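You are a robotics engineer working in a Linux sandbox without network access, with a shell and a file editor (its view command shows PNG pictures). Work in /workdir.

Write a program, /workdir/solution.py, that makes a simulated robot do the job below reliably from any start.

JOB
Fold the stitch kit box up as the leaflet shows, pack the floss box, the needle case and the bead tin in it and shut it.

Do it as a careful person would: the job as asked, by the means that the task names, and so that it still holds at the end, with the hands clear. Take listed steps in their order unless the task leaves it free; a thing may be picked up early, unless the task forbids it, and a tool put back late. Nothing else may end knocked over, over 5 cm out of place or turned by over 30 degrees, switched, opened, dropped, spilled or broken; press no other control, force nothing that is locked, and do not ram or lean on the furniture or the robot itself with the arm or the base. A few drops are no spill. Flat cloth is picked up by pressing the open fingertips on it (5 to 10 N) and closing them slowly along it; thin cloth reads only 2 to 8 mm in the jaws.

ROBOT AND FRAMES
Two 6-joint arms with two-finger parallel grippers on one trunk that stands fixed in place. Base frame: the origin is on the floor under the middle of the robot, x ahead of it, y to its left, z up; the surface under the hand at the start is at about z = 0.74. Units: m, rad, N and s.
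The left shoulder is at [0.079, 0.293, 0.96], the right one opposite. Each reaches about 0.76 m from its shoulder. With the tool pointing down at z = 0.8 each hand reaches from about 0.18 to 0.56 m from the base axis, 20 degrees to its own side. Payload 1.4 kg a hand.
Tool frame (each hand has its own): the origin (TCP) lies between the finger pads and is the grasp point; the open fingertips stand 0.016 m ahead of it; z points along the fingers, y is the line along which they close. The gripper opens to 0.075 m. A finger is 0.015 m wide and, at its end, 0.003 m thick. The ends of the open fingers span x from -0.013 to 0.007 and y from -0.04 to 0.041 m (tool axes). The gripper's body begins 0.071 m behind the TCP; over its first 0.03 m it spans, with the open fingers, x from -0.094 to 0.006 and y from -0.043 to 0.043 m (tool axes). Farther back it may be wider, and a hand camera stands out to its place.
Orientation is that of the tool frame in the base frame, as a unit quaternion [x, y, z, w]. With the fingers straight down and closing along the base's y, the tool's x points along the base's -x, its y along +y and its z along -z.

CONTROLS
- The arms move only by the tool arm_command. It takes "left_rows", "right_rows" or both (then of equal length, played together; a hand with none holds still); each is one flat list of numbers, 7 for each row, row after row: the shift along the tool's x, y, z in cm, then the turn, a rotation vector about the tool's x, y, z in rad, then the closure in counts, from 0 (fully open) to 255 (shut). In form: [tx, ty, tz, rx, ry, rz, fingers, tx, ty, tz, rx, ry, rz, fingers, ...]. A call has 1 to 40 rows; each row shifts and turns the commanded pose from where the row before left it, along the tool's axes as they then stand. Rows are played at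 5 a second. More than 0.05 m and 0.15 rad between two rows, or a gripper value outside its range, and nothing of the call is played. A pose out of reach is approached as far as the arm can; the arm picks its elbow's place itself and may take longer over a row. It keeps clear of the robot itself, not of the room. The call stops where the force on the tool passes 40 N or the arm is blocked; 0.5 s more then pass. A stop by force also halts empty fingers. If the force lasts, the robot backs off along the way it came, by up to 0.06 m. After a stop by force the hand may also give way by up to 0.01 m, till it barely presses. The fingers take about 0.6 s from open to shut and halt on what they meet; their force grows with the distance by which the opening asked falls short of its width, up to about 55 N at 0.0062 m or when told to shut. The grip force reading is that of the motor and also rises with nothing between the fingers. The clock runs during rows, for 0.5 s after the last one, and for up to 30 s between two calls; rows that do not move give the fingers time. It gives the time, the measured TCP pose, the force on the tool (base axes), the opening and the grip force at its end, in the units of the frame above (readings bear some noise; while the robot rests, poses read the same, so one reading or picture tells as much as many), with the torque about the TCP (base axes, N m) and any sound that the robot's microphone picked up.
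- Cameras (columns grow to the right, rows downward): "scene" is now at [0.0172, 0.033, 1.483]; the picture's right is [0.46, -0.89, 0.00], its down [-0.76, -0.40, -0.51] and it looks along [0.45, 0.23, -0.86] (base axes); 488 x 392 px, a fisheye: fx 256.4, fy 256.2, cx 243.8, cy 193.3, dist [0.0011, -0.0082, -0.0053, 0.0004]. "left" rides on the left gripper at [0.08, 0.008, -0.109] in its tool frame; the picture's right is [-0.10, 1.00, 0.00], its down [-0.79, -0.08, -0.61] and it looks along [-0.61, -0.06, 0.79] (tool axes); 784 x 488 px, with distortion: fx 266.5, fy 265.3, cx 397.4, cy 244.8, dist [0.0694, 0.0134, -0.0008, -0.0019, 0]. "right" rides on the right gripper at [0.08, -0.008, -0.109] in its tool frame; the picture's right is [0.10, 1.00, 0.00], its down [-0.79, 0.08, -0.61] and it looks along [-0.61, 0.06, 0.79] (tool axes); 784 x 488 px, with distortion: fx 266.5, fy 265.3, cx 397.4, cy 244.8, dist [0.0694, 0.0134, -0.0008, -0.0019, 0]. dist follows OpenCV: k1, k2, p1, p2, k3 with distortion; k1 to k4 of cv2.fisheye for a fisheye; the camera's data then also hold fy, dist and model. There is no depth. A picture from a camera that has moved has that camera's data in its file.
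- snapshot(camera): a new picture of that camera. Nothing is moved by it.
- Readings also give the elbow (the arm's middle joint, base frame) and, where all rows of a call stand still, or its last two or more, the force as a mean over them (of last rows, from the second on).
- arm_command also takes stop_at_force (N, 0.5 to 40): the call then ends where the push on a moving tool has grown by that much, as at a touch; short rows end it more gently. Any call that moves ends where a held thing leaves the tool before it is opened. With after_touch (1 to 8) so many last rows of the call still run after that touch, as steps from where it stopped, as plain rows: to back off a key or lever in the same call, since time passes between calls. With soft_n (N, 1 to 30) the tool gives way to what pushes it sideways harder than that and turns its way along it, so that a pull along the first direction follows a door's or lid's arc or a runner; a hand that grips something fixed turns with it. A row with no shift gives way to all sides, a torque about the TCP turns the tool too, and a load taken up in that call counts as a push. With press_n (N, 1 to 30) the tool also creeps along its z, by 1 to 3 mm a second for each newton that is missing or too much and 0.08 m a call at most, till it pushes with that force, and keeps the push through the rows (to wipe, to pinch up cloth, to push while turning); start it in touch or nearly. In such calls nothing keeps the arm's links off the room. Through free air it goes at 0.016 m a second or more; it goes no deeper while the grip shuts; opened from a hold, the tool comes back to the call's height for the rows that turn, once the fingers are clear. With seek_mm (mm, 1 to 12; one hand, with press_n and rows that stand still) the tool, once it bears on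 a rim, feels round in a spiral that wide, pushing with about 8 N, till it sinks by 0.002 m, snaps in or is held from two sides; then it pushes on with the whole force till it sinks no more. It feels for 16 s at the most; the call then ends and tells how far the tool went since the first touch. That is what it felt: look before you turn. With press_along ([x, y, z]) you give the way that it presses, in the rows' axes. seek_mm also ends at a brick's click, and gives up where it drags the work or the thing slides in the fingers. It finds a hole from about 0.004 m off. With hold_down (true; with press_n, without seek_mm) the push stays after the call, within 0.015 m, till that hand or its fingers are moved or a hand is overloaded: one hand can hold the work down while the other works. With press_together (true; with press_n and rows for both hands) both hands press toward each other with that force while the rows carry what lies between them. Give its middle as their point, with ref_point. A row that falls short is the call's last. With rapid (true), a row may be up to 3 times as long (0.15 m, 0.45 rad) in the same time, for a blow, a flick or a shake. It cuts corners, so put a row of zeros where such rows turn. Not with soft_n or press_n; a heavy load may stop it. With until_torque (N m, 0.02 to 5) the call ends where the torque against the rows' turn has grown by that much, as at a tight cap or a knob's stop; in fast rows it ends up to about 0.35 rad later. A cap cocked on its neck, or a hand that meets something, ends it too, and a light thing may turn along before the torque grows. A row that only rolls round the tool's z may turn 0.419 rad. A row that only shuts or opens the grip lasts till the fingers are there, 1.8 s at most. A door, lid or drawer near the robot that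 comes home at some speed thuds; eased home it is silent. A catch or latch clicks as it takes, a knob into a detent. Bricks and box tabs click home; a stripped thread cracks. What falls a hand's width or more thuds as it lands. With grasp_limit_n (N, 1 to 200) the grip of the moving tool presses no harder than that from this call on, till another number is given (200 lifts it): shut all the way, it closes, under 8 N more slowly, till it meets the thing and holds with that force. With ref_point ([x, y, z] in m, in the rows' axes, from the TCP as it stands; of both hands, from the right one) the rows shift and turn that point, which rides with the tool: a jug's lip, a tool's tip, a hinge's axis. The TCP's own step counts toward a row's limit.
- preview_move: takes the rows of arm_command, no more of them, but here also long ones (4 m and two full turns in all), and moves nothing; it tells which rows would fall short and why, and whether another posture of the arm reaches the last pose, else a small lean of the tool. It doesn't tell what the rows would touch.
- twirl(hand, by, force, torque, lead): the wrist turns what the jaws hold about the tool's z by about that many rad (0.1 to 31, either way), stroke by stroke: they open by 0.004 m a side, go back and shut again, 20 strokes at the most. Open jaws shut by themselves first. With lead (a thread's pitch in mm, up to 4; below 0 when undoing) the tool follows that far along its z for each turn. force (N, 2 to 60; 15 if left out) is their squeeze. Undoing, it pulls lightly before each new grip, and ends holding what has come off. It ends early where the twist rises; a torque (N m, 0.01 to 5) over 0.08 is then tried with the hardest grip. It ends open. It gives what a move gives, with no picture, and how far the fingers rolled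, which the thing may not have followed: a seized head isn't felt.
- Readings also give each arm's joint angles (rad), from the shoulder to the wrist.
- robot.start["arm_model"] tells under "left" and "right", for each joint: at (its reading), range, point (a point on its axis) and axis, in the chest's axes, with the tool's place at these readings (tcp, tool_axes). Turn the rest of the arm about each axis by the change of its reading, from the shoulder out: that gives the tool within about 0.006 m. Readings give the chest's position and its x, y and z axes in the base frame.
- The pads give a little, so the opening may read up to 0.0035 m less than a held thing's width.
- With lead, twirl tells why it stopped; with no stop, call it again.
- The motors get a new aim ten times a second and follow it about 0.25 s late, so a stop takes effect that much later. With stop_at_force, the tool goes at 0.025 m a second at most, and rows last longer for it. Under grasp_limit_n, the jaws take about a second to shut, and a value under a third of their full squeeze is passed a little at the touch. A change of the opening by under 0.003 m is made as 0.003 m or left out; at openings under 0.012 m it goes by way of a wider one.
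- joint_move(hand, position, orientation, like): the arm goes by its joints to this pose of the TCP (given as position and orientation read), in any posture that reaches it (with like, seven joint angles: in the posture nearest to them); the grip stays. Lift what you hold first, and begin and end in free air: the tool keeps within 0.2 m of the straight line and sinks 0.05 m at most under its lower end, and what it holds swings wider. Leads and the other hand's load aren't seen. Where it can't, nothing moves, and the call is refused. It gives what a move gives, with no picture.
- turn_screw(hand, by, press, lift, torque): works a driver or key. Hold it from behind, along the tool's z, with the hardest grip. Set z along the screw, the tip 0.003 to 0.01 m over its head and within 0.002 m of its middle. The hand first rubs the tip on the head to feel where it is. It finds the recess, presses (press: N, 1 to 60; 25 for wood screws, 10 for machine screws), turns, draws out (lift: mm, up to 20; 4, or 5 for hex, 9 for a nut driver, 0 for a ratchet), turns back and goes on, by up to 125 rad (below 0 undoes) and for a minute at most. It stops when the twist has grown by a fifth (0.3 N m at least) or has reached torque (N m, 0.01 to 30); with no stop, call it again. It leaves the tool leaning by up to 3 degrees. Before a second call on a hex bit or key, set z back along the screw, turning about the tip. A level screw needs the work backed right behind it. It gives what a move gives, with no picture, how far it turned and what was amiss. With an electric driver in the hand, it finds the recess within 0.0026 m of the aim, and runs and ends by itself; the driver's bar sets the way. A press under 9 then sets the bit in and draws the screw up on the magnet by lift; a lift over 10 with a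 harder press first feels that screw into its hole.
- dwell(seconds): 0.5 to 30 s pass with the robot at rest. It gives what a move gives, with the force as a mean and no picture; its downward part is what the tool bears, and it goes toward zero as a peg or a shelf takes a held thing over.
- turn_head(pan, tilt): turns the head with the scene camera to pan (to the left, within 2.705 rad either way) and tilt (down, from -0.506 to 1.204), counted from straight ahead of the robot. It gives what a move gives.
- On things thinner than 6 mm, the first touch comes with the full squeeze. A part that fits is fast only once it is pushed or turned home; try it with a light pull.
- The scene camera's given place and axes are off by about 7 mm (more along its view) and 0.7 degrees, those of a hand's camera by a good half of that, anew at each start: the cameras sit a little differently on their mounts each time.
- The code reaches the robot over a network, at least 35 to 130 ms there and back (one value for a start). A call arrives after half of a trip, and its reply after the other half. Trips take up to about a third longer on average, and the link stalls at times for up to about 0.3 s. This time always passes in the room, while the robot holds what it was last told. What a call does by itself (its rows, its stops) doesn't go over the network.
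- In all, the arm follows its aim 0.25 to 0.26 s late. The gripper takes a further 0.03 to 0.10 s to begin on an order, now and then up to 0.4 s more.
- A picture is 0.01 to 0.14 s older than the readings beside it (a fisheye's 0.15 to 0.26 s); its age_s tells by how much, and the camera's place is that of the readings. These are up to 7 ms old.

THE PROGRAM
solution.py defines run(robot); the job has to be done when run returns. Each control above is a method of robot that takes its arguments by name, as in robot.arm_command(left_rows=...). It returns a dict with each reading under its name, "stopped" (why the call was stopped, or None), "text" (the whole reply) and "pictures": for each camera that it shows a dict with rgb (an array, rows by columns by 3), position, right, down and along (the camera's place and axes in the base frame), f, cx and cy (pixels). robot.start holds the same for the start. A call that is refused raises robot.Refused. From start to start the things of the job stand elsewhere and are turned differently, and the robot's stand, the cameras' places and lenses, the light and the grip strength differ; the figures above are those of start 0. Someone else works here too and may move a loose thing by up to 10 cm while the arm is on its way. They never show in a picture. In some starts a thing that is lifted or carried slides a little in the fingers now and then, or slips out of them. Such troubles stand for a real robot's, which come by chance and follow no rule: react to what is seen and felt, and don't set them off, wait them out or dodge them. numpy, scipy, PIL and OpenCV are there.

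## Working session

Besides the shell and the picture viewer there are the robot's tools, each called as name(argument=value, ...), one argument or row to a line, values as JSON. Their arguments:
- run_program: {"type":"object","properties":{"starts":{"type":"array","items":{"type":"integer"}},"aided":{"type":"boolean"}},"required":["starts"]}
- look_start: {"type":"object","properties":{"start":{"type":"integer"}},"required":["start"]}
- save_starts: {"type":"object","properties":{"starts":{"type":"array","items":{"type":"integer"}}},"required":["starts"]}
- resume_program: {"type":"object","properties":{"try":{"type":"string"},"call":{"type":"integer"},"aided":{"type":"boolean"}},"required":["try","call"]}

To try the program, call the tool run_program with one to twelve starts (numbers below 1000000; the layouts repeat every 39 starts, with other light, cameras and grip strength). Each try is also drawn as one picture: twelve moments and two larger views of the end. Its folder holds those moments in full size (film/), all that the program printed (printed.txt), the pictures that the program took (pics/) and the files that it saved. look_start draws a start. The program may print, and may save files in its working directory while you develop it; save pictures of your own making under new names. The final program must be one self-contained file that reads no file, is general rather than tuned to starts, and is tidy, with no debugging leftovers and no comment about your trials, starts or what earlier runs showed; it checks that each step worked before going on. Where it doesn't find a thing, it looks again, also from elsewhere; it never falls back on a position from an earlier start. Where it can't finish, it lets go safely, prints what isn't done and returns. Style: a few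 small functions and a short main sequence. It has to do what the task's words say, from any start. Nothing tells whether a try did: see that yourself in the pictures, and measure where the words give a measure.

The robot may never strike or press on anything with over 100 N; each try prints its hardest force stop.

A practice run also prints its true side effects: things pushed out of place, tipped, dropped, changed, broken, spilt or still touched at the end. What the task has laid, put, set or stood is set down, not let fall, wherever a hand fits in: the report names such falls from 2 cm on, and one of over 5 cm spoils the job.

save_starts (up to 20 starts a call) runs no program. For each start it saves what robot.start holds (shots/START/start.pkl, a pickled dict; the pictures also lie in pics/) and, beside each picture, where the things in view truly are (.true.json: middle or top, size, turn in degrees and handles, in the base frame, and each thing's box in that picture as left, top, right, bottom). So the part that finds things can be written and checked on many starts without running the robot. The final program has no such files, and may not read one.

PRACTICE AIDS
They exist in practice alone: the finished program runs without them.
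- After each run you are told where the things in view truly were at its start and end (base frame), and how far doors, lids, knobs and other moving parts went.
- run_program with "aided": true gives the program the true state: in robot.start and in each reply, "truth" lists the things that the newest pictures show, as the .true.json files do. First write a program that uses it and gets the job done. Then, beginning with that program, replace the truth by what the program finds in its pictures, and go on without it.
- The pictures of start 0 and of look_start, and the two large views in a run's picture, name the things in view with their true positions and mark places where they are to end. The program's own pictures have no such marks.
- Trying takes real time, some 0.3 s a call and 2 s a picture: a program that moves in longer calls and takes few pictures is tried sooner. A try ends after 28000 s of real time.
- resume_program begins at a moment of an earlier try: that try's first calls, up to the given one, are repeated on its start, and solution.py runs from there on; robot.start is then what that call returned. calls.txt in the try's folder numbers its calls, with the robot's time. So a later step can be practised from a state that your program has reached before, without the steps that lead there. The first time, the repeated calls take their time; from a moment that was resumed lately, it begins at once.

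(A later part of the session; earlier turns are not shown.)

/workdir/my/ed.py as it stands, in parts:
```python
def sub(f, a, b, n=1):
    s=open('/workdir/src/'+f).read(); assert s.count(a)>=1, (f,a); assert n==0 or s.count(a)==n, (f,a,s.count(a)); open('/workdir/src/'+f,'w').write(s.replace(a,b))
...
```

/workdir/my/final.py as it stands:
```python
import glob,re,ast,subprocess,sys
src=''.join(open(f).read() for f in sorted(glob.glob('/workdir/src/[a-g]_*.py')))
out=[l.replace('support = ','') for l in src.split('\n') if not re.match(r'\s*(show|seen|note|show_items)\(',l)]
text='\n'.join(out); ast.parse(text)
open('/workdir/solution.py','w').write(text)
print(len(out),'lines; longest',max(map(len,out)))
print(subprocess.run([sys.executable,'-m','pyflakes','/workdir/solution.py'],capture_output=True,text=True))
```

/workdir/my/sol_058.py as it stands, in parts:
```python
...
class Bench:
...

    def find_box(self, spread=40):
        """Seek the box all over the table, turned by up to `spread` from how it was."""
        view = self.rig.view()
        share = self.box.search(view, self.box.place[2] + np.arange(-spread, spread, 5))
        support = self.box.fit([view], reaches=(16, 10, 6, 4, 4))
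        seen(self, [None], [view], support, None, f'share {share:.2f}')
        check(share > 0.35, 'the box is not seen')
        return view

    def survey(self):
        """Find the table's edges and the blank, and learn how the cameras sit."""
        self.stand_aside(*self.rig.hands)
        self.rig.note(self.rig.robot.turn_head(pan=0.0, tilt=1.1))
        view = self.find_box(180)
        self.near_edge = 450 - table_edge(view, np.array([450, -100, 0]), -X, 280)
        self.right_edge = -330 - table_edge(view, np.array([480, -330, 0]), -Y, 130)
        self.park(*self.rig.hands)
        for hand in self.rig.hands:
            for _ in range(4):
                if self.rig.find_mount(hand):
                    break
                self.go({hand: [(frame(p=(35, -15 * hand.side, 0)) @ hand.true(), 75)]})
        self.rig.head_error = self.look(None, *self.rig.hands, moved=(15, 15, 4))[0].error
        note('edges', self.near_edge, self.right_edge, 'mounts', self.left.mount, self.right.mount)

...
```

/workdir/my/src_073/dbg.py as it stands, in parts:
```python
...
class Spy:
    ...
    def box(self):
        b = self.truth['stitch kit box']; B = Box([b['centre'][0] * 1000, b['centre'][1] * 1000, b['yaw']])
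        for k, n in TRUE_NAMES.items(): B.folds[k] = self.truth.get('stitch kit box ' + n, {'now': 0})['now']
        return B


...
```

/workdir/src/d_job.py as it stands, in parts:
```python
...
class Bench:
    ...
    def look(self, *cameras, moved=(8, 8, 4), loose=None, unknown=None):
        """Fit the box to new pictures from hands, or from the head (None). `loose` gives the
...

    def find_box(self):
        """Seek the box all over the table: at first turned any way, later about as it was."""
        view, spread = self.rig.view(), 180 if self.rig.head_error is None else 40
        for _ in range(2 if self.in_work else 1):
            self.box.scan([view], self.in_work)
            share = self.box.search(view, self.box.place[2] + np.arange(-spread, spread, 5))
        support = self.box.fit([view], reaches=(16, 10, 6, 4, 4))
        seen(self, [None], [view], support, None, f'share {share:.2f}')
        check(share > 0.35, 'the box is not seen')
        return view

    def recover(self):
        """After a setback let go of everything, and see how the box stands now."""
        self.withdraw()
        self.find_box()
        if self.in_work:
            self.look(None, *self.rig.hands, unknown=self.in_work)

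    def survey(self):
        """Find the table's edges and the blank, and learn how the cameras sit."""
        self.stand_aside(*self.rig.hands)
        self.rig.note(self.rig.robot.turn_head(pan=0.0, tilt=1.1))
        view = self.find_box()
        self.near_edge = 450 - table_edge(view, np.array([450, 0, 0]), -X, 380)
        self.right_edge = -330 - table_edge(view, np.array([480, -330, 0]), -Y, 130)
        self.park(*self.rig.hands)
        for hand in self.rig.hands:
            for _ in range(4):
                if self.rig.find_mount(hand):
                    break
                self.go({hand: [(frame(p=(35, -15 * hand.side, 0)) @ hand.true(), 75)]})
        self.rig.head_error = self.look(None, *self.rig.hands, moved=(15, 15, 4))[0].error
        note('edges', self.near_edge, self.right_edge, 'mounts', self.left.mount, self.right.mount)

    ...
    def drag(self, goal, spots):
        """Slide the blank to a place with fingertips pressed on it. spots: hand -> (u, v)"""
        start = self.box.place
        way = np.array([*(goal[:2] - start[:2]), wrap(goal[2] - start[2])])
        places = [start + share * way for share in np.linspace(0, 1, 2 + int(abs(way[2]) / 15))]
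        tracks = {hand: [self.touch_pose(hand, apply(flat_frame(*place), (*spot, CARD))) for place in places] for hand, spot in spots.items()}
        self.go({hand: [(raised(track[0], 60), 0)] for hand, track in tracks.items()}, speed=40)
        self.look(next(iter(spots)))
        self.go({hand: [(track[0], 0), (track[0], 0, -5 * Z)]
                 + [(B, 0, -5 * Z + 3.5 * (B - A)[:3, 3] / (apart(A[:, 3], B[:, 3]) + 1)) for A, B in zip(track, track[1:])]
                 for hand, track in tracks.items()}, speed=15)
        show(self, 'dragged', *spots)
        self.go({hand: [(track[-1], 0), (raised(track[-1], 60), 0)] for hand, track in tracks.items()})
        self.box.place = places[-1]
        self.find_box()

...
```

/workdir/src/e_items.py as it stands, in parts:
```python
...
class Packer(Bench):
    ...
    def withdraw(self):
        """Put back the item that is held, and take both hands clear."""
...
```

```bash
cd /workdir; cat > /tmp/e1.py <<'EOF'
exec(open('my/ed.py').read())
sub('d_job', '''    def find_box(self):
        """Seek the box all over the table: at first turned any way, later about as it was."""
        view, spread = self.rig.view(), 180 if self.rig.head_error is None else 40
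''', '''    def find_box(self, spread=40):
        """Seek the box all over the table, turned by up to so many degrees from how it was."""
        view = self.rig.view()
''')
sub('d_job', '''        self.withdraw()
        self.find_box()
''', '''        self.withdraw()
        self.find_box(40 if self.in_work else 60)
''')
sub('d_job', '''        view = self.find_box()
        self.near_edge''', '''        view = self.find_box(180)
        self.near_edge''')
sub('d_job', '''        self.look(next(iter(spots)))
''', '''        self.look(next(iter(spots)))
        self.box.place = start + way / 2
''')
EOF
cat my/ed.py; python3 /tmp/e1.py; grep -n "find_box" src/*.py; cat src/e_items.py
```

```text
def sub(f, a, b, n=1):
    s=open('/workdir/src/'+f).read(); assert s.count(a)>=1, (f,a); assert n==0 or s.count(a)==n, (f,a,s.count(a)); open('/workdir/src/'+f,'w').write(s.replace(a,b))
def cut(f, a, b, new):
    s=open('/workdir/src/'+f).read(); i=s.index(a); j=s.index(b,i) if b else len(s); open('/workdir/src/'+f,'w').write(s[:i]+new+s[j:])
src/d_job.py:84:    def find_box(self):
src/d_job.py:98:        self.find_box()
src/d_job.py:106:        view = self.find_box()
src/d_job.py:139:        self.find_box()


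# ---------------------------------------------------------------- the items
class Packer(Bench):
    """Moves the items out of the way, and later into the box, with the right hand."""

    picked_at = None  # the right hand's pose where it took up the item that it holds

    def withdraw(self):
        """Put back the item that is held, and take both hands clear."""
        if self.picked_at is not None:
            self.go({self.right: [(raised(T, 65 - T[2, 3]), 0) for T in (self.right.true(), self.picked_at)]}, speed=20)
            if self.right.width > 12:
                self.set_down(self.picked_at)
        self.picked_at = None
        super().withdraw()

    def floor(self, place):
        """The height on which a thing stands there."""
        u, v, _ = self.in_box((*place[:2], 0))
        return CARD * (abs(u) < 86 and abs(v) < 72)

    def find_items(self, *items):
        """Find items from the head, or else with the right hand's camera from here and there."""
        self.stand_aside(*self.rig.hands)
        view, lost = self.rig.view(), list(items)
        for spot in (self.box.place[:2], (400, -250), (520, -130), (330, -400), None):
            for item in lost[:]:
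                place = item.find(view)
                if place is not None:
                    item.place = place
                    lost.remove(item)
            show_items(self, 'found', view)
            if not lost:
                return
            check(spot is not None, f'the {lost[0].name} is not seen')
            self.go({self.right: [(pose((*spot, 170), leaning(self.right.away(spot), 20)), 75)]}, speed=45)
            view = self.rig.view(self.right)

    def hover(self, item, T, gap):
        """Go over an item, and make sure from there that it is still in its place."""
        over = raised(T, 60) @ frame(p=-60 * T[2, 0] * X)  # in line with the camera's view
        self.go({self.right: [(raised(over, 75), gap), (over, gap)]}, speed=45, turn=8)
        view = self.rig.view(self.right)
        place = item.find(view, self.floor(item.place))
        show_items(self, f'hover {place} lean {np.degrees(np.arccos(-T[2, 2])):.0f}', view)
        check(place is not None and apart(place, item.place) < 25, f'the {item.name} is not where it was')
        # The more the hand leans, the less its camera can be trusted.
        return frame(p=0.5 * T[2, 2] ** 4 * (place - item.place) * (1, 1, 0)) @ T

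    def in_store(self, place, margin=0):
        """Whether a place is on the table, clear of the folding and in easy reach."""
        return (place[0] > max(295, self.near_edge + 25) + margin and self.right_edge + 20 + margin < place[1] < -248 - margin
                and np.linalg.norm(self.right.away(place)) < 490 - margin)

    def store_spot(self, item, nearest):
        """The best spot for an item, clear of the others, no nearer than an x."""
        def cost(spot):
            crowding = sum(max(0, 115 - apart(spot, other.place)) for other in self.items if other is not item)
            return 3 * crowding + 0.15 * apart(item.place, spot) + 0.5 * max(spot[1], -370) - 0.3 * abs(spot[0] - 425) + 5 * max(0, nearest - spot[0])

        return min([(x, y) for x in range(300, 560, 10) for y in range(-480, -240, 10) if self.in_store((x, y), 25)], key=cost)

    def grasp_pose(self, item):
        """The hand's pose for gripping an item across its width, or None if it is out of reach."""
        point = np.array([*item.place[:2], self.floor(item.place) + 5])
        natural = np.cross(Z, unit(self.right.away(point)))

        def merit(closing):
            fingers = [point + s * (item.width / 2 + 16) * closing for s in (-1, 1)]
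            room = min(apart(finger, other.place) - other.radius for finger in fingers for other in self.items if other is not item)
            return min(room, 15) + 30 * closing @ natural

        turns = [rot(Z, turn) @ natural for turn in range(-80, 81, 20)] if item.is_round else [rot(Z, item.place[2] + turn) @ Y for turn in (0, 180)]
        closing = max(turns, key=merit)
        for lean in (0, 12, -20, 24, 34, 41):
            T = pose(point, rot(closing, -lean) @ -Z, closing)
            if self.right.reaches(T) and self.right.reaches(raised(T, 55)):
                return T
        return None

    def draw_near(self, item):
        """Rake an item that can't be gripped where it lies toward the shoulder, with the shut fingers."""
        distance, out = np.linalg.norm(self.right.away(item.place)), unit(self.right.away(item.place))
        depth = (item.corners @ rot(Z, item.place[2]).T @ out).max()
        for beyond in np.arange(depth + 20, 0, -5):
            T = pose((*item.place[:2], 4) + beyond * out, leaning(out, np.clip((distance + beyond - 430) / 5.5, 20, 58)), out)
            if self.right.reaches(T):
                break
        start = self.hover(item, T, 0)
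        end = frame(p=-np.clip(distance - 480, 60, 130) * out) @ start
        self.go({self.right: [(start, 0), (start, 0, -3 * Z), (end, 0, -3 * Z - 2 * out)]}, speed=10)
        show(self, f'to {end[:3, 3]}', self.right, world=True, snap=True)
        end = frame(end[:3, :3], self.right.tip() + 10 * out)
        self.go({self.right: [(end, 0), (raised(end, 110), 0)]}, speed=15)

    def pick_up(self, item):
        """Grip and lift an item; gives the hand's pose at the grip."""
        for _ in range(5):
            T = self.grasp_pose(item)
            if T is not None:
                break
            self.draw_near(item)
            self.find_items(item)
        check(T is not None, f'the {item.name} is out of reach')
        gap = item.width + 28
        T = self.hover(item, T, gap)
        self.go({self.right: [(raised(T, 25), gap), (T, gap, -3.5 * Z), (T, gap, -3.5 * Z), (T, gap), (T, 0)]}, speed=12, wait=4, grasp_limit_n=20)
        show(self, 'grasped', self.right, world=True)
        check(12 < self.right.width < item.width + 8, f'the {item.name} is not in the fingers')
        self.picked_at = T
        self.go({self.right: [(raised(T, 30), 0)]}, speed=12, laden=True)
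        return T

    def set_down(self, T):
        """Let the arm's swaying die down, lower the item till it rests, and let go."""
        self.go({self.right: [(raised(T, 30), 0)]}, speed=10, wait=5, laden=True)
        check(self.right.width > 12, 'the item has slipped out')
        self.go({self.right: [(T, 0), (T, 0, -3 * Z)]}, speed=6, wait=1, laden=True)
        show(self, 'down', self.right)
        gap, self.picked_at = self.right.width + 12, None
        self.go({self.right: [(T, gap)] * 4 + [(raised(T, 85), gap)]}, speed=15)

    def clear_place(self):
        """Put the items that are in the way, or hard to reach, aside on the right."""
        for _ in range(6):
            self.find_items(*self.items)
            waiting = [item for item in self.items if not self.in_store(item.place)]
            if not waiting:
                return
            item = min(waiting, key=lambda item: apart(item.place, (400, -380)))
            lean = np.degrees(np.arcsin(self.pick_up(item)[2, 0]))
            spot = self.store_spot(item, 320 - 3 * lean)
            closing = np.cross(Z, unit(self.right.away(spot)))
            T = pose((*spot, 5), rot(closing, lean) @ -Z, closing)
            self.go({self.right: [(raised(T, 30), 0)]}, speed=25, laden=True)
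            self.set_down(T)
        raise Setback('the items are still in the way')

    def in_box(self, points):
        return apply(np.linalg.inv(flat_frame(*self.box.place)), points)

    def is_packed(self, item):
        """Whether an item lies near its place in the box, clear of where the lid's wings and flap go."""
        corners = self.in_box(apply(flat_frame(*item.place), item.corners))
        return abs(corners[:, 0]).max() < 79 and abs(corners[:, 1] - 6).max() < 60 and apart(corners.mean(0), item.slot) < 16

    def pack(self, item):
        """Set an item down at its place in the box."""
        if self.grip is not None or apart(self.box.place, PACKING) > 25:
            self.shift(PACKING)
            self.set_free()
        self.find_items(item)
        lean = np.degrees(np.arcsin(self.pick_up(item)[2, 0]))

        def over(u, v, height):
            return flat_frame(*self.box.place) @ pose((u, v, height + 5), rot(Y, lean) @ -Z)

        u, v = item.slot
        way = [over(u, v, 60)] if self.floor(item.place) else [over(u, -140, 60), over(u, v, 60)]
        self.go({self.right: [(T, 0) for T in way]}, speed=20, laden=True)
        view = self.look(self.right)[0]
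        held = item.find(view, self.right.tip()[2] - 5)
        show_items(self, f'held {held} {self.right.tip()}', view)
        if held is not None:
            u += 0.7 * np.clip((self.right.tip() - held) @ rot(Z, self.box.place[2]) @ X, -25, 25)
        self.go({self.right: [(over(u, v, 56), 0)]}, laden=True)
        lag = (u, v) - self.in_box(self.right.tip())[:2]
        note('lag', lag)
        self.set_down(over(*(u, v) + 0.6 * lag, CARD))
        view = self.look(self.right)[0]
        place = item.find(view, CARD)
        show_items(self, f'packed {place}', view)
        check(place is not None, f'the {item.name} is not seen in the box')
        item.place = place
        check(self.is_packed(item), f'the {item.name} lies askew')Traceback (most recent call last):
  File "/tmp/e1.py", line 2, in <module>
    sub('d_job', '''    def find_box(self):
    ~~~^^^^^^^^^^^^^^^^^^^^^^^^^^^^^^^^^^^^
            """Seek the box all over the table: at first turned any way, later about as it was."""
            ^^^^^^^^^^^^^^^^^^^^^^^^^^^^^^^^^^^^^^^^^^^^^^^^^^^^^^^^^^^^^^^^^^^^^^^^^^^^^^^^^^^^^^
    ...<3 lines>...
            view = self.rig.view()
            ^^^^^^^^^^^^^^^^^^^^^^
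    ''')
    ^^^^
  File "<string>", line 2, in sub
FileNotFoundError: [Errno 2] No such file or directory: '/workdir/src/d_job'
```

```bash
cd /workdir; sed -i "s/'d_job'/'d_job.py'/" /tmp/e1.py; python3 /tmp/e1.py; grep -n "find_box" src/*.py; sed -n 120,142p src/d_job.py; cat src/a_geom.py src/b_vis.py
```

```text
src/d_job.py:84:    def find_box(self, spread=40):
src/d_job.py:98:        self.find_box(40 if self.in_work else 60)
src/d_job.py:106:        view = self.find_box(180)
src/d_job.py:140:        self.find_box()
        """Fingertips on a point, leaning away from the other hand, and outward as far as the reach asks."""
        lean = np.clip((np.linalg.norm(hand.away(point)) - 400) / 4.5, 0, 50)
        roll = np.interp(point[0], (250, 310), (-35 * hand.side, 0))
        return pose(point, leaning(hand.away(point), lean) - 0.35 * hand.side * Y, rot(Z, -roll) @ Y)

    def drag(self, goal, spots):
        """Slide the blank to a place with fingertips pressed on it. spots: hand -> (u, v)"""
        start = self.box.place
        way = np.array([*(goal[:2] - start[:2]), wrap(goal[2] - start[2])])
        places = [start + share * way for share in np.linspace(0, 1, 2 + int(abs(way[2]) / 15))]
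        tracks = {hand: [self.touch_pose(hand, apply(flat_frame(*place), (*spot, CARD))) for place in places] for hand, spot in spots.items()}
        self.go({hand: [(raised(track[0], 60), 0)] for hand, track in tracks.items()}, speed=40)
        self.look(next(iter(spots)))
        self.box.place = start + way / 2
        self.go({hand: [(track[0], 0), (track[0], 0, -5 * Z)]
                 + [(B, 0, -5 * Z + 3.5 * (B - A)[:3, 3] / (apart(A[:, 3], B[:, 3]) + 1)) for A, B in zip(track, track[1:])]
                 for hand, track in tracks.items()}, speed=15)
        show(self, 'dragged', *spots)
        self.go({hand: [(track[-1], 0), (raised(track[-1], 60), 0)] for hand, track in tracks.items()})
        self.box.place = places[-1]
        self.find_box()

    def turn_blank(self, goal):
"""Folds the stitch kit box from its flat blank, packs it and shuts it.

A model of the blank, with one angle for each crease, is fitted to the cameras' pictures before
and after each step. The fits also tell how far each hand is from where it is read.
"""
import itertools
import re

import cv2
import numpy as np
from scipy.optimize import least_squares
from scipy.spatial.transform import Rotation

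# Lengths are in mm and angles in degrees; heights count from the table top.
TABLE_Z = 740.0
X, Y, Z = np.eye(3)


class Setback(Exception):
    """A step has not come off."""


def check(ok, complaint):
    if not ok:
        raise Setback(complaint)


def unit(v):
    return np.asarray(v, float) / np.linalg.norm(v)


def rot(axis, deg):
    return Rotation.from_rotvec(unit(axis) * np.radians(deg)).as_matrix()


def frame(R=np.eye(3), p=(0, 0, 0)):
    T = np.eye(4)
    T[:3, :3], T[:3, 3] = R, p
    return T


def about(R, point):
    """The rigid motion that turns by R round a point."""
    return frame(R, point - R @ point)


def apply(T, points):
    return np.asarray(points, float) @ T[:3, :3].T + T[:3, 3]


def flat_frame(x, y, yaw):
    return frame(rot(Z, yaw), (x, y, 0))


def wrap(deg):
    return (deg + 180) % 360 - 180


def leaning(toward, deg):
    """The way that leans by deg from straight down toward a level direction."""
    return np.sin(np.radians(deg)) * unit(toward) - np.cos(np.radians(deg)) * Z


def raised(T, height):
    return frame(p=height * Z) @ T


def apart(a, b):
    """The level distance between two places."""
    return np.linalg.norm(np.subtract(a[:2], b[:2]))


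def polar(out, deg):
    """The way that rises by deg from a level direction."""
    return np.cos(np.radians(deg)) * out + np.sin(np.radians(deg)) * Z


def bearing(way, out):
    """The angle by which a way rises from a level direction, from -90 to 270."""
    return wrap(np.degrees(np.arctan2(way[2], way @ out)) - 90) + 90


# ---------------------------------------------------------------- the blank
# Box axes: u along the front wall, v from the front wall to the lid, z up.
CARD = 2.8


def mirrored(half):
    return half + [(-u, v) for u, v in half[::-1]]


def make_panels():
    """name: (parent, a point of its crease, direction away from the crease, outline).
    The base's crease is the front edge, over which the box is tipped."""
    panels = {
        'base': (None, (0, -73), (0, 1), mirrored([(86.5, -71.6), (86.5, 71.6)])),
        'front': ('base', (0, -71.6), (0, -1), mirrored([(87.8, -119.6), (87.8, -71.6)])),
        'top': ('front', (0, -119.6), (0, -1), mirrored([(84.5, -126.5), (84.5, -119.6)])),
        'inner': ('top', (0, -126.5), (0, -1), mirrored([(81, -170.9), (84.2, -126.5)])),
        'back': ('base', (0, 71.6), (0, 1), mirrored([(86.7, 71.6), (86.7, 119.6)])),
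        'lid': ('back', (0, 119.6), (0, 1), mirrored([(83.2, 119.6), (83.2, 252.5)])),
        'flap': ('lid', (0, 252.5), (0, 1), mirrored([(77, 252.5), (77, 272), (73, 285), (65, 292.5)])),
    }
    halves = {
        'side': ('base', (86.5, 0), (1, 0), [(86.5, -68.2), (134.4, -68.2), (134.4, 68.2), (86.5, 68.2)]),
        'front ear': ('side', (0, -68.2), (0, -1), [(90.7, -68.2), (90.7, -126.6), (122.1, -126.6), (132.4, -106.7), (132.6, -68.2)]),
        'back ear': ('side', (0, 68.2), (0, 1), [(90.2, 68.2), (132.6, 68.2), (132.6, 101.7), (122.5, 122.4), (90.2, 122.4)]),
        'wing': ('lid', (82, 0), (1, 0), [(83.2, 125.2), (93, 127.4), (101.4, 133.6), (113.4, 150.3), (122.1, 167.7), (122.1, 229.2), (83.2, 244.2)]),
        'tab': ('inner', None, None, [(31, -174.4), (64, -174.4), (64, -170.9), (31, -170.9)]),
    }
    for s in (-1, 1):
        for name, (parent, point, out, outline) in halves.items():
            panels[name, s] = ((parent, s) if parent in halves else parent,
                               point and (s * point[0], point[1]), out and (s * out[0], out[1]),
                               [(s * u, v) for u, v in outline[::s]])
    return panels


PANELS = make_panels()
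CREASES = [name for name, panel in PANELS.items() if panel[1]]
SLOTS = [[(s * 30, -67.6), (s * 66.5, -67.6), (s * 66.5, -62.9), (s * 30, -62.9)][::-s] for s in (-1, 1)]


def crease(name):
    """A point and the axis of a panel's crease in the flat blank, and the way out from it."""
    _, point, out, _ = PANELS[name]
    out = np.array([*out, 0.0])
    return np.array([*point, CARD / 2]), np.cross(out, Z), out


def panel_frames(root, folds):
    """For each panel, the motion that takes it from the flat blank to its place."""
    frames = {}
    for name, (parent, point, _, _) in PANELS.items():
        frames[name] = frames[parent] if parent else root
        if point:
            point, axis, _ = crease(name)
            frames[name] = frames[name] @ about(rot(axis, folds[name]), point)
    return frames


# ---------------------------------------------------------------- pictures
class View:
    """A picture, undistorted and white-balanced, with its camera's place."""

    def __init__(self, picture, pivot=None, usual_white=0):
        rgb = picture['rgb']
        h, w = rgb.shape[:2]
        K = np.array([[picture['f'], 0, picture['cx']], [0, picture['fy'], picture['cy']], [0, 0, 1.0]])
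        fisheye = picture['model'] == 'fisheye'
        self.f = picture['f'] * (1.5 if fisheye else 1)
        self.size = (2 * w, 2 * h) if fisheye else (w, h)
        self.centre = np.array(self.size) / 2
        pinhole = np.array([[self.f, 0, self.centre[0]], [0, self.f, self.centre[1]], [0, 0, 1]])
        undistort = cv2.fisheye.initUndistortRectifyMap if fisheye else cv2.initUndistortRectifyMap
        maps = undistort(K, np.array(picture['dist'], float), np.eye(3), pinhole, self.size, cv2.CV_32FC1)
        rgb = cv2.remap(cv2.GaussianBlur(rgb.astype(np.float32), (0, 0), 0.6), *maps, cv2.INTER_LINEAR)
        axes = np.column_stack([picture[k] for k in ('right', 'down', 'along')])
        self.read = frame(Rotation.from_matrix(axes).as_matrix(), np.array(picture['position']) * 1000 - TABLE_Z * Z)
        self.pivot = self.read[:3, 3] if pivot is None else pivot
        self.spread = np.array([7, 7, 9, 0.7, 0.7, 0.7] if fisheye else [8, 8, 8, 4, 4, 4])
        self.prior = np.zeros(6)
        self.error = np.zeros(6)
        self.white = self.table_colour(rgb)
        if (self.white < 0.75 * usual_white).any():  # the card fills the picture
            self.white = usual_white
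        self.rgb = rgb / self.white
        r, g, b = cv2.split(self.rgb)
        self.light = (r + g + b) / 3
        brown = np.minimum(r - b, 2.6 * np.minimum(g - b, r - g + 0.02)) / (self.light + 0.03)
        self.card = np.clip((brown - 0.16) / 0.12, -1, 1)
        self.card[self.card < 0] *= np.clip((self.light[self.card < 0] - 0.27) / 0.15, 0, 1)

    def table_colour(self, rgb):
        pixels = np.mgrid[:self.size[0]:4, :self.size[1]:4].reshape(2, -1).T
        sample, white = rgb[pixels[:, 1], pixels[:, 0]], np.ones(3)
        ahead = (abs(self.ground(pixels) - (450, 0, 0)) < (280, 480, 1)).all(1)
        total = sample.sum(1)
        for tint in (0.11, 0.05):
            grey = (np.ptp(sample / white, axis=1) < tint * (sample / white).sum(1)) & (total > 30)
            if (grey & ahead).sum() > 0.3 * grey.sum():
                grey &= ahead
            white = np.median(sample[grey & (total >= np.percentile(total[grey], 75))], 0)
        return white

    def correction(self):
        """The motion from where the camera is read to where it truly is."""
        turn = Rotation.from_rotvec(np.radians(self.error[3:])).as_matrix()
        return frame(p=self.error[:3]) @ about(turn, self.pivot)

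    def pose(self):
        return self.correction() @ self.read

    def project(self, points):
        q = apply(np.linalg.inv(self.pose()), points)
        return q[:, :2] / np.maximum(q[:, 2:], 1) * self.f + self.centre, q

    def ground(self, pixels, height=0.0):
        """Where the rays through these pixels meet a level plane."""
        T = self.pose()
        rays = np.column_stack([(np.asarray(pixels) - self.centre) / self.f, np.ones(len(pixels))]) @ T[:3, :3].T
        return T[:3, 3] + rays * ((height - T[2, 3]) / np.minimum(rays[:, 2:], -1e-3))

    def inside(self, pixels, margin=2):
        return ((pixels > margin) & (pixels < np.array(self.size) - 1 - margin)).all(-1)


def lookup(image, pixels):
    pixels = np.asarray(pixels, np.float32).reshape(len(pixels), -1, 2)
    return cv2.remap(image, pixels[..., 0], pixels[..., 1], cv2.INTER_LINEAR)


def table_edge(view, start, outward, span):
    """How far from a point the table ends in a level direction: where its light drops most."""
    steps = np.arange(0, 330, 4)
    points = np.array([start + a * np.cross(outward, Z) + b * outward for a in np.arange(-span, span, 10) for b in steps])
    pixels = view.project(points)[0].reshape(-1, len(steps), 2)
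    light = np.percentile(lookup(view.light, pixels), 85, axis=0)
    drop = light[:-4] - light[4:]
    return steps[2 + np.argmax(drop > min(0.12, 0.8 * drop.max()))] + 4


def rim_samples(outline, spacing=5.0):
    """Points along both faces' edges of a panel, and the edges' directions."""
    points, tangents = [], []
    for a, b in zip(np.array(outline), np.roll(outline, -1, 0)):
        n = max(1, int(np.linalg.norm(b - a) / spacing))
        for z in (0, CARD):
            points += [[*(a + (b - a) * (i + 0.5) / n), z] for i in range(n)]
            tangents += [[*unit(b - a), 0]] * n
    return np.array(points), np.array(tangents)


RIMS = {name: rim_samples(panel[3]) for name, panel in PANELS.items()}
RIMS['base'] = tuple(np.vstack(parts) for parts in zip(RIMS['base'], *[rim_samples(slot, 4) for slot in SLOTS]))
CORNERS = {name: np.array([(*p, z) for p in panel[3] for z in (0, CARD)]) for name, panel in PANELS.items()}


def ancestors(name):
    return [name] + ancestors(PANELS[name][0]) if name else []


def silhouette(view, frames):
    """The pixels that the card would cover."""
    mask = np.zeros(view.size[::-1], np.uint8)
    for name, T in frames.items():
        pixels, q = view.project(apply(T, np.vstack([CORNERS[name], RIMS[name][0]])))
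        pixels = pixels[q[:, 2] > 15]
        if len(pixels) > 2:
            cv2.fillConvexPoly(mask, cv2.convexHull((pixels * 16).astype(np.int32)), 1, shift=4)
        if name == 'base':
            for slot in SLOTS:
                faces = [view.project(apply(T, [(*p, z) for p in slot])) for z in (0, CARD)]
                if min(q[:, 2].min() for _, q in faces) > 15:
                    area, hole = cv2.intersectConvexConvex(*[pixels.astype(np.float32) for pixels, _ in faces])
                    if area > 20:
                        cv2.fillConvexPoly(mask, (hole * 16).astype(np.int32), 0, shift=4)
    return mask.astype(np.float32)


def outline_offsets(view, frames, reach):
    """Seek the card's outline across the model's. Gives, for each point of it: its panel, its
    place, the pixels that it moves per mm, the pixels that it is off and the variance of that."""
    mask = silhouette(view, frames)
    names = np.concatenate([[i] * len(RIMS[name][0]) for i, name in enumerate(frames)])
    points = np.vstack([apply(T, RIMS[name][0]) for name, T in frames.items()])
    tangents = np.vstack([RIMS[name][1] @ T[:3, :3].T for name, T in frames.items()])
    pixels, q = view.project(points)
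    along = view.project(points + tangents)[0] - pixels
    normals = along[:, ::-1] * (1, -1) / (np.linalg.norm(along, axis=1, keepdims=True) + 1e-9)
    ahead, behind = (lookup(mask, pixels + s * 1.5 * normals)[:, 0] for s in (1, -1))
    normals *= np.sign(behind - ahead)[:, None]
    steps = np.arange(-reach, reach) + 0.5
    lines = pixels[:, None] + steps[:, None] * normals[:, None]
    keep = (q[:, 2] > 30) & view.inside(pixels) & (abs(behind - ahead) > 0.7)
    if not keep.any():
        return None
    names, points, q, normals, lines = (a[keep] for a in (names, points, q, normals, lines))
    covered = lookup(mask, lines) > 0.5
    room = np.minimum(*[np.cumprod(half, 1)[:, 2:].sum(1) for half in
                        (covered[:, reach - 1::-1] | (steps[reach:] < 2), ~covered[:, reach:] | (steps[reach:] < 2))]) + 2
    seen = lookup(view.card, lines) * (abs(steps) < room[:, None])
    score = np.cumsum(np.pad(seen, ((0, 0), (1, 0))), 1) * 1.5
    chance = np.exp(score - score.max(1, keepdims=True))
    chance /= chance.sum(1, keepdims=True)
    places = np.arange(-reach, reach + 1)
    offsets = chance @ places
    variance = chance @ places ** 2 - offsets ** 2
    clear = (score.max(1) - np.maximum(score[:, 0], score[:, -1]) > 1.5) & (room > min(reach / 2, 12) - 1)
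    slope = np.column_stack([normals, -(normals * q[:, :2]).sum(1) / q[:, 2]]) * view.f / q[:, 2:]
    return tuple(a[clear] for a in (names, points, slope @ view.pose()[:3, :3].T, offsets, variance))


class Box:
    """What is known of the box: its place on the table and the angle of each fold."""

    def __init__(self, place):
        self.place = np.array(place, float)
        self.folds = dict.fromkeys(CREASES, 0.0)

    def frames(self, folds=None):
        return panel_frames(flat_frame(*self.place), {**self.folds, **(folds or {})})

    def height_near(self, way):
        """How high the card stands near some points."""
        rims = np.vstack([apply(T, RIMS[name][0]) for name, T in self.frames().items()])
        return rims[np.linalg.norm(rims[:, None, :2] - way[:, :2], axis=2).min(1) < 60, 2].max(initial=0)

    def search(self, view, turns=range(0, 360, 5), cell=5):
        """Find the place afresh, by laying the outline over a plan of the table."""
        xs, ys = np.arange(-100, 1000, cell), np.arange(-700, 800, cell)
        plan = lookup(view.card, view.project(np.array([(x, y, 0) for x in xs for y in ys]))[0].reshape(len(xs), -1, 2))
        half, eye, best = 320 // cell, view.pose()[:3, 3], -np.inf
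        for yaw in turns:
            shape = np.zeros((2 * half + 1,) * 2, np.uint8)
            for name, T in panel_frames(flat_frame(*self.place[:2], yaw), self.folds).items():
                points = apply(T, CORNERS[name])
                shadow = (eye + (points - eye) * eye[2] / (eye[2] - points[:, 2:]))[:, :2] - self.place[:2]
                cv2.fillConvexPoly(shape, cv2.convexHull(np.round(shadow[:, ::-1] / cell + half).astype(np.int32)), 1)
            pattern = 1.5 * shape - 0.5 * cv2.dilate(shape, np.ones((7, 7)))
            _, score, _, (j, i) = cv2.minMaxLoc(cv2.matchTemplate(plan, pattern.astype(np.float32), cv2.TM_CCORR))
            if score > best:
                best, place, share = score, (xs[i + half], ys[j + half], wrap(yaw)), score / shape.sum()
        self.place = np.array(place, float)
        return share

    def agreement(self, views, folds=None):
        """How well the card's shape, with these folds, agrees with pictures."""
        return sum((silhouette(view, self.frames(folds)) * view.card).sum() for view in views)

    def scan(self, views, unknown):
        """Set some folds to those of their possible angles that agree best with pictures."""
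        def merit(folds):
            return self.agreement(views, folds) - 3 * sum(abs(angle - self.folds[name]) for name, angle in folds.items())

        self.folds.update(max((dict(zip(unknown, angles)) for angles in itertools.product(*unknown.values())), key=merit))

    def missing(self, view):
        """The share of the card's shape in which a picture shows bare table."""
        shape = silhouette(view, self.frames()) > 0
        bare = (view.card < -0.5) & (np.ptp(view.rgb, axis=2) < 0.12)
        return (bare & shape).sum() / (((bare | (view.card > 0.5)) & shape).sum() + 1)

    def fit(self, views, moved=(5, 5, 3), loose=None, reaches=(48, 32, 24, 16, 10, 6, 6, 4, 4)):
        """Fit the place, the folds in `loose` (name: spread) and the cameras' errors to pictures."""
        loose = loose or {}
        spread = np.concatenate([moved, list(loose.values())] + [v.spread for v in views])
        prior = np.concatenate([self.place, [self.folds[n] for n in loose]] + [v.prior for v in views])
        state = np.concatenate([prior[:3 + len(loose)]] + [v.error for v in views])
        for reach in reaches:
            frames = self.frames()
            rows = [r for r in (self.equations(frames, v, i, len(views), loose, reach) for i, v in enumerate(views)) if r]
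            if not rows:
                return 0
            J, offsets, variance = (np.concatenate(part) for part in zip(*rows))
            step = np.zeros(len(state))
            for _ in range(6):
                scale = variance + (reach / 5) ** 2
                weight = 0.1 / scale / (1 + (offsets - J @ step) ** 2 / scale) ** 2
                step = np.linalg.solve(J.T @ (J * weight[:, None]) + np.diag(spread ** -2.0),
                                       J.T @ (weight * offsets) + (prior - state) / spread ** 2)
            state += step
            self.place = state[:3].copy()
            self.folds.update(zip(loose, state[3:]))
            for view, error in zip(views, state[3 + len(loose):].reshape(-1, 6)):
                view.error = error.copy()
        return int((abs(offsets - J @ step) < 2).sum())

    def equations(self, frames, view, index, count, loose, reach):
        found = outline_offsets(view, frames, reach)
        if found is None:
            return None
        names, points, slope, offsets, variance = found

        def turning(point):
            return np.cross(points - point, slope) * np.pi / 180

        columns = [slope[:, :2], turning(frames['base'][:3, 3])[:, 2]]
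        for name in loose:
            point, axis, _ = crease(name)
            carried = np.array([name in ancestors(n) for n in frames])[names]
            columns.append(turning(apply(frames[name], point)) @ (frames[name][:3, :3] @ axis) * carried)
        cameras = np.zeros((len(points), count, 6))
        cameras[:, index] = -np.column_stack([slope, turning(view.pivot + view.error[:3])])
        return np.column_stack(columns + [cameras.reshape(len(points), 6 * count)]), offsets, variance


class Item:
    """A thing to pack. It is known by its colour, and gripped across its width."""

    def __init__(self, name, size, colour, slot, is_round=False):
        self.name, self.colour, self.slot, self.is_round = name, colour, slot, is_round
        length, self.width, self.height = size
        self.radius = length / 2 if is_round else np.hypot(length, self.width) / 2
        if is_round:
            self.shapes = [np.array([rot(Z, a) @ (self.radius - 1, 0, self.height) for a in range(0, 360, 15)])]
        else:  # lying flat, or on its side
            block = np.array([(x, y, z) for x in (-0.5, 0.5) for y in (-0.5, 0.5) for z in (0, 1)])
            self.shapes = [block * size, block * (length, self.height, self.width)]
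        self.corners = self.shapes[0]
        self.place = None

    def find(self, view, floor=0.0):
        """Its place (x, y, yaw), if the picture shows it whole, standing at this height."""
        mask = (self.colour(*cv2.split(view.rgb)) > 0.11 * view.light + 0.025).astype(np.uint8)
        _, labels, stats, centres = cv2.connectedComponentsWithStats(cv2.morphologyEx(mask, cv2.MORPH_CLOSE, np.ones((5, 5))))
        ways = np.array([polar(X, a)[::2] for a in range(0, 360, 10)])
        for label in 1 + np.argsort(-stats[1:, cv2.CC_STAT_AREA])[:6]:
            middle = view.ground([centres[label]], floor + 0.8 * self.height)
            if stats[label, cv2.CC_STAT_AREA] < 40 or not (150 < middle[0, 0] < 820 and abs(middle[0, 1]) < 620):
                continue
            scale = view.project(middle)[1][0, 2] / view.f
            extent = (np.argwhere(labels == label)[:, ::-1] @ ways.T).max(0)

            def misfit(state, corners):
                pixels = view.project(apply(flat_frame(*state[:3]), corners) + floor * Z)[0]
                return ((pixels @ ways.T).max(0) - extent) * scale + state[3]

            for corners in self.shapes:
                fits = [least_squares(misfit, [*middle[0, :2], yaw, 0], loss='cauchy', max_nfev=30, args=[corners]) for yaw in (0, 60, 120)]
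                best = min(fits, key=lambda fit: fit.cost)
                if np.percentile(abs(best.fun), 80) < 1.5 + 0.5 * scale and abs(best.x[3]) < 5.5:
                    self.corners = corners
                    return best.x[:3]
        return None


def make_items():
    """The things to pack, each with its place (u, v) in the box."""
    return [Item('floss box', (75, 42, 20), lambda r, g, b: np.minimum(r - g, 2 * (b - g)), (28, 24)),
            Item('needle case', (60, 32, 17), lambda r, g, b: b - np.maximum(r, g), (20, -26)),
            Item('bead tin', (44, 44, 18), lambda r, g, b: g - np.maximum(r, b), (-46, -5), is_round=True)]
```

```bash
cd /workdir; python3 my/final.py; python3 my/lint.py; wc -l solution.py; cp solution.py my/final_082.py; grep -n "show\|note(\|seen(\|truth\|open(" solution.py | head -20
```

```text
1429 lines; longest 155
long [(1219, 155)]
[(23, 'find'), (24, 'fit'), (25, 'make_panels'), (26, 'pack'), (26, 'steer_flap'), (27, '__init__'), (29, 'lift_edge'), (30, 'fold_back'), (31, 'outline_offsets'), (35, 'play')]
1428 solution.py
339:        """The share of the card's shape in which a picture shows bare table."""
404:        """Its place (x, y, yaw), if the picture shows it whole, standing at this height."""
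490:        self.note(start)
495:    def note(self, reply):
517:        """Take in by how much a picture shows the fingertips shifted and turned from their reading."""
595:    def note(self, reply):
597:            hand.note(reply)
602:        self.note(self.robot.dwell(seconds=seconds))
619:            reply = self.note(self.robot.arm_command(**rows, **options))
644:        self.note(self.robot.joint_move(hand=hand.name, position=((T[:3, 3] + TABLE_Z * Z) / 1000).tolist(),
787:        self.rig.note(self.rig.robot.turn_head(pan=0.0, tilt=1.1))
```

run_program(
  starts=[1990,1993,1996,1999,2002,2005,2010,2014,2017,2018,2022,2025],
)

```text
start 1990: the program ran to its end; ended at 833 s after 405 calls; force stops 0; side effects: none; picture: runs/082_start1990/film.png
truly, at the start (base frame, m): stitch kit box middle [0.372, 0.085, 0.741], turned -22.0 degrees; floss box middle [0.577, -0.222, 0.75], turned 142.0 degrees; stitch kit box inside top [0.372, 0.086, 0.743], turned -22.0 degrees; needle case middle [0.286, -0.151, 0.748], turned 163.0 degrees; bead tin middle [0.451, -0.123, 0.749], turned -140.0 degrees; stitch kit box left side middle [0.269, 0.127, 0.741], turned to 0.0 degrees (shut 90.0, open 0.0); stitch kit box left back ear middle [0.306, 0.215, 0.741], turned to 0.0 degrees (shut 90.0, open 0.0); stitch kit box back wall middle [0.408, 0.173, 0.741], turned to -0.0 degrees (shut 90.0, open 0.0); stitch kit box left front ear middle [0.232, 0.037, 0.741], turned to -0.0 degrees (shut 90.0, open 0.0); stitch kit box front wall middle [0.335, -0.004, 0.741], turned to -0.0 degrees (shut 90.0, open 0.0); stitch kit box inner wall middle [0.314, -0.054, 0.741], turned to 0.0 degrees (shut 90.0, open 0.0); stitch kit box wall top middle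 [0.325, -0.029, 0.741], turned to -0.0 degrees (shut 90.0, open 0.0); stitch kit box right front ear middle [0.437, -0.047, 0.741], turned to -0.0 degrees (shut 90.0, open 0.0); stitch kit box right side middle [0.474, 0.043, 0.741], turned to 0.0 degrees (shut 90.0, open 0.0); stitch kit box left lid wing middle [0.351, 0.298, 0.741], turned to 0.0 degrees (shut 90.0, open 0.0); stitch kit box lid middle [0.443, 0.257, 0.741], turned to 0.0 degrees (shut 90.0, open 0.0)
truly, at the end (base frame, m): stitch kit box middle [0.402, -0.016, 0.741], turned 9.0 degrees; stitch kit box inside top [0.402, -0.015, 0.743], turned 9.0 degrees; stitch kit box wall top middle [0.413, -0.084, 0.79], turned to 87.2 degrees (shut 90.0, open 0.0); stitch kit box front wall middle [0.414, -0.087, 0.766], turned to 89.4 degrees (shut 90.0, open 0.0); stitch kit box inner wall middle [0.413, -0.08, 0.766], turned to 91.9 degrees (shut 90.0, open 0.0); stitch kit box lid flap middle [0.412, -0.076, 0.771], turned to 87.4 degrees (shut 90.0, open 0.0); stitch kit box back wall middle [0.391, 0.056, 0.766], turned to 87.4 degrees (shut 90.0, open 0.0); stitch kit box left back ear middle [0.333, 0.042, 0.765], turned to 90.3 degrees (shut 90.0, open 0.0); stitch kit box left side middle [0.317, -0.03, 0.766], turned to 90.3 degrees (shut 90.0, open 0.0); stitch kit box left lid wing middle [0.321, -0.025, 0.772], turned to 90.6 degrees (shut 90.0, open 0.0); stitch kit box right back ear middle [0.451, 0.06, 0.766], turned to 90.0 degrees (shut 90.0, open 0.0); stitch kit box lid middle [0.401, -0.009, 0.79], turned to 92.2 degrees (shut 90.0, open 0.0); stitch kit box right lid wing middle [0.482, 0.0, 0.772], turned to 93.6 degrees (shut 90.0, open 0.0); stitch kit box right side middle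 [0.488, -0.003, 0.766], turned to 89.9 degrees (shut 90.0, open 0.0); leaflet middle [0.737, 0.159, 0.873], turned -89.0 degrees
truly, parts that move: stitch kit box left side turns from 90 (shut) to 0 (open) degrees: 0 at the start, 0 to 146.6 on the way, 90.3 at the end; stitch kit box left back ear turns from 90 (shut) to 0 (open) degrees: 0 at the start, -27.9 to 172 on the way, 90.3 at the end; stitch kit box back wall turns from 90 (shut) to 0 (open) degrees: -0 at the start, -0.9 to 90.8 on the way, 87.4 at the end; stitch kit box left front ear turns from 90 (shut) to 0 (open) degrees: -0 at the start, -27.9 to 156.8 on the way, 89.6 at the end; stitch kit box front wall turns from 90 (shut) to 0 (open) degrees: -0 at the start, -0 to 90.6 on the way, 89.4 at the end; stitch kit box inner wall turns from 90 (shut) to 0 (open) degrees: 0 at the start, -0.8 to 100.7 on the way, 91.9 at the end; stitch kit box wall top turns from 90 (shut) to 0 (open) degrees: -0 at the start, -0 to 97.8 on the way, 87.2 at the end; stitch kit box right front ear turns from 90 (shut) to 0 (open) degrees: -0 at the start, -70.8 to 157.6 on the way, 89.6 at the end
Setback (fold up the left side): the side springs back
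The box is folded, packed and shut.

start 1993: the program ran to its end; ended at 781 s after 360 calls; force stops 0; side effects: none; picture: runs/082_start1993/film.png
truly, at the start (base frame, m): stitch kit box middle [0.436, 0.048, 0.741], turned -1.0 degrees; floss box middle [0.277, -0.214, 0.75], turned 67.0 degrees; stitch kit box inside top [0.436, 0.05, 0.743], turned -1.0 degrees; needle case middle [0.373, -0.355, 0.748], turned 9.0 degrees; bead tin middle [0.365, -0.244, 0.749], turned 149.0 degrees; stitch kit box left side middle [0.325, 0.05, 0.741], turned to 0.0 degrees (shut 90.0, open 0.0); stitch kit box left front ear middle [0.323, -0.047, 0.741], turned to -0.0 degrees (shut 90.0, open 0.0); stitch kit box left back ear middle [0.327, 0.145, 0.741], turned to 0.0 degrees (shut 90.0, open 0.0); stitch kit box front wall middle [0.434, -0.047, 0.741], turned to -0.0 degrees (shut 90.0, open 0.0); stitch kit box back wall middle [0.437, 0.144, 0.741], turned to -0.0 degrees (shut 90.0, open 0.0); stitch kit box wall top middle [0.433, -0.075, 0.741], turned to -0.0 degrees (shut 90.0, open 0.0); stitch kit box left lid wing middle [0.339, 0.239, 0.741], turned to 0.0 degrees (shut 90.0, open 0.0); stitch kit box inner wall middle [0.433, -0.102, 0.741], turned to 0.0 degrees (shut 90.0, open 0.0); stitch kit box lid middle [0.439, 0.235, 0.741], turned to -0.0 degrees (shut 90.0, open 0.0); stitch kit box right side middle [0.546, 0.046, 0.741], turned to 0.0 degrees (shut 90.0, open 0.0); stitch kit box right front ear middle [0.544, -0.051, 0.741], turned to -0.0 degrees (shut 90.0, open 0.0)
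truly, at the end (base frame, m): stitch kit box middle [0.4, -0.018, 0.741], turned 10.0 degrees; stitch kit box inside top [0.4, -0.016, 0.743], turned 10.0 degrees; stitch kit box wall top middle [0.412, -0.085, 0.79], turned to 85.0 degrees (shut 90.0, open 0.0); stitch kit box front wall middle [0.412, -0.088, 0.766], turned to 89.4 degrees (shut 90.0, open 0.0); stitch kit box inner wall middle [0.411, -0.081, 0.766], turned to 94.1 degrees (shut 90.0, open 0.0); stitch kit box lid flap middle [0.41, -0.077, 0.77], turned to 87.2 degrees (shut 90.0, open 0.0); stitch kit box back wall middle [0.387, 0.054, 0.766], turned to 87.4 degrees (shut 90.0, open 0.0); stitch kit box left back ear middle [0.33, 0.039, 0.765], turned to 90.8 degrees (shut 90.0, open 0.0); stitch kit box left side middle [0.315, -0.033, 0.766], turned to 90.7 degrees (shut 90.0, open 0.0); stitch kit box left lid wing middle [0.319, -0.028, 0.772], turned to 93.0 degrees (shut 90.0, open 0.0); stitch kit box right back ear middle [0.447, 0.06, 0.765], turned to 90.4 degrees (shut 90.0, open 0.0); stitch kit box lid middle [0.399, -0.011, 0.79], turned to 92.4 degrees (shut 90.0, open 0.0); stitch kit box right lid wing middle [0.479, 0.0, 0.772], turned to 93.0 degrees (shut 90.0, open 0.0); stitch kit box right side middle [0.485, -0.003, 0.766], turned to 89.9 degrees (shut 90.0, open 0.0)
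truly, parts that move: stitch kit box left side turns from 90 (shut) to 0 (open) degrees: 0 at the start, 0 to 158.8 on the way, 90.7 at the end; stitch kit box left front ear turns from 90 (shut) to 0 (open) degrees: -0 at the start, -72 to 147.2 on the way, 89.6 at the end; stitch kit box left back ear turns from 90 (shut) to 0 (open) degrees: 0 at the start, -72 to 172 on the way, 90.8 at the end; stitch kit box front wall turns from 90 (shut) to 0 (open) degrees: -0 at the start, -0 to 90.5 on the way, 89.4 at the end; stitch kit box back wall turns from 90 (shut) to 0 (open) degrees: -0 at the start, -0.9 to 90.8 on the way, 87.4 at the end; stitch kit box wall top turns from 90 (shut) to 0 (open) degrees: -0 at the start, -0 to 97.5 on the way, 85 at the end; stitch kit box left lid wing turns from 90 (shut) to 0 (open) degrees: 0 at the start, 0 to 156.3 on the way, 93 at the end; stitch kit box inner wall turns from 90 (shut) to 0 (open) degrees: 0 at the start, 0 to 109.2 on the way, 94.1 at the end
The box is folded, packed and shut.

start 1996: the program ran to its end; ended at 820 s after 382 calls; force stops 0; side effects: none; picture: runs/082_start1996/film.png
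truly, at the start (base frame, m): stitch kit box middle [0.418, 0.21, 0.741], turned 6.0 degrees; floss box middle [0.633, -0.119, 0.75], turned 128.0 degrees; stitch kit box inside top [0.418, 0.211, 0.743], turned 6.0 degrees; needle case middle [0.318, -0.102, 0.748], turned -169.0 degrees; bead tin middle [0.391, -0.194, 0.749], turned 40.0 degrees; stitch kit box left side middle [0.308, 0.199, 0.741], turned to 0.0 degrees (shut 90.0, open 0.0); stitch kit box left front ear middle [0.318, 0.102, 0.741], turned to -0.0 degrees (shut 90.0, open 0.0); stitch kit box front wall middle [0.428, 0.114, 0.741], turned to -0.0 degrees (shut 90.0, open 0.0); stitch kit box wall top middle [0.431, 0.087, 0.741], turned to -0.0 degrees (shut 90.0, open 0.0); stitch kit box inner wall middle [0.433, 0.06, 0.741], turned to 0.0 degrees (shut 90.0, open 0.0); stitch kit box left back ear middle [0.299, 0.294, 0.741], turned to 0.0 degrees (shut 90.0, open 0.0); stitch kit box back wall middle [0.409, 0.305, 0.741], turned to -0.0 degrees (shut 90.0, open 0.0); stitch kit box right side middle [0.528, 0.221, 0.741], turned to 0.0 degrees (shut 90.0, open 0.0); stitch kit box right front ear middle [0.538, 0.124, 0.741], turned to -0.0 degrees (shut 90.0, open 0.0); stitch kit box right back ear middle [0.519, 0.316, 0.741], turned to 0.0 degrees (shut 90.0, open 0.0); stitch kit box left lid wing middle [0.3, 0.388, 0.741], turned to 0.0 degrees (shut 90.0, open 0.0)
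truly, at the end (base frame, m): stitch kit box middle [0.396, -0.013, 0.741], turned 10.0 degrees; stitch kit box inside top [0.395, -0.011, 0.743], turned 10.0 degrees; stitch kit box wall top middle [0.408, -0.081, 0.79], turned to 84.8 degrees (shut 90.0, open 0.0); stitch kit box front wall middle [0.408, -0.084, 0.766], turned to 89.4 degrees (shut 90.0, open 0.0); stitch kit box inner wall middle [0.407, -0.077, 0.766], turned to 94.3 degrees (shut 90.0, open 0.0); stitch kit box lid flap middle [0.406, -0.072, 0.77], turned to 87.3 degrees (shut 90.0, open 0.0); stitch kit box back wall middle [0.383, 0.058, 0.766], turned to 87.7 degrees (shut 90.0, open 0.0); stitch kit box left back ear middle [0.325, 0.043, 0.766], turned to 92.1 degrees (shut 90.0, open 0.0); stitch kit box left side middle [0.31, -0.028, 0.766], turned to 89.6 degrees (shut 90.0, open 0.0); stitch kit box right back ear middle [0.442, 0.065, 0.766], turned to 89.4 degrees (shut 90.0, open 0.0); stitch kit box left lid wing middle [0.315, -0.024, 0.771], turned to 92.0 degrees (shut 90.0, open 0.0); stitch kit box lid middle [0.394, -0.006, 0.789], turned to 92.4 degrees (shut 90.0, open 0.0); stitch kit box right lid wing middle [0.474, 0.005, 0.771], turned to 93.7 degrees (shut 90.0, open 0.0); stitch kit box right side middle [0.481, 0.002, 0.766], turned to 89.8 degrees (shut 90.0, open 0.0); leaflet middle [0.692, 0.235, 0.873], turned -84.0 degrees
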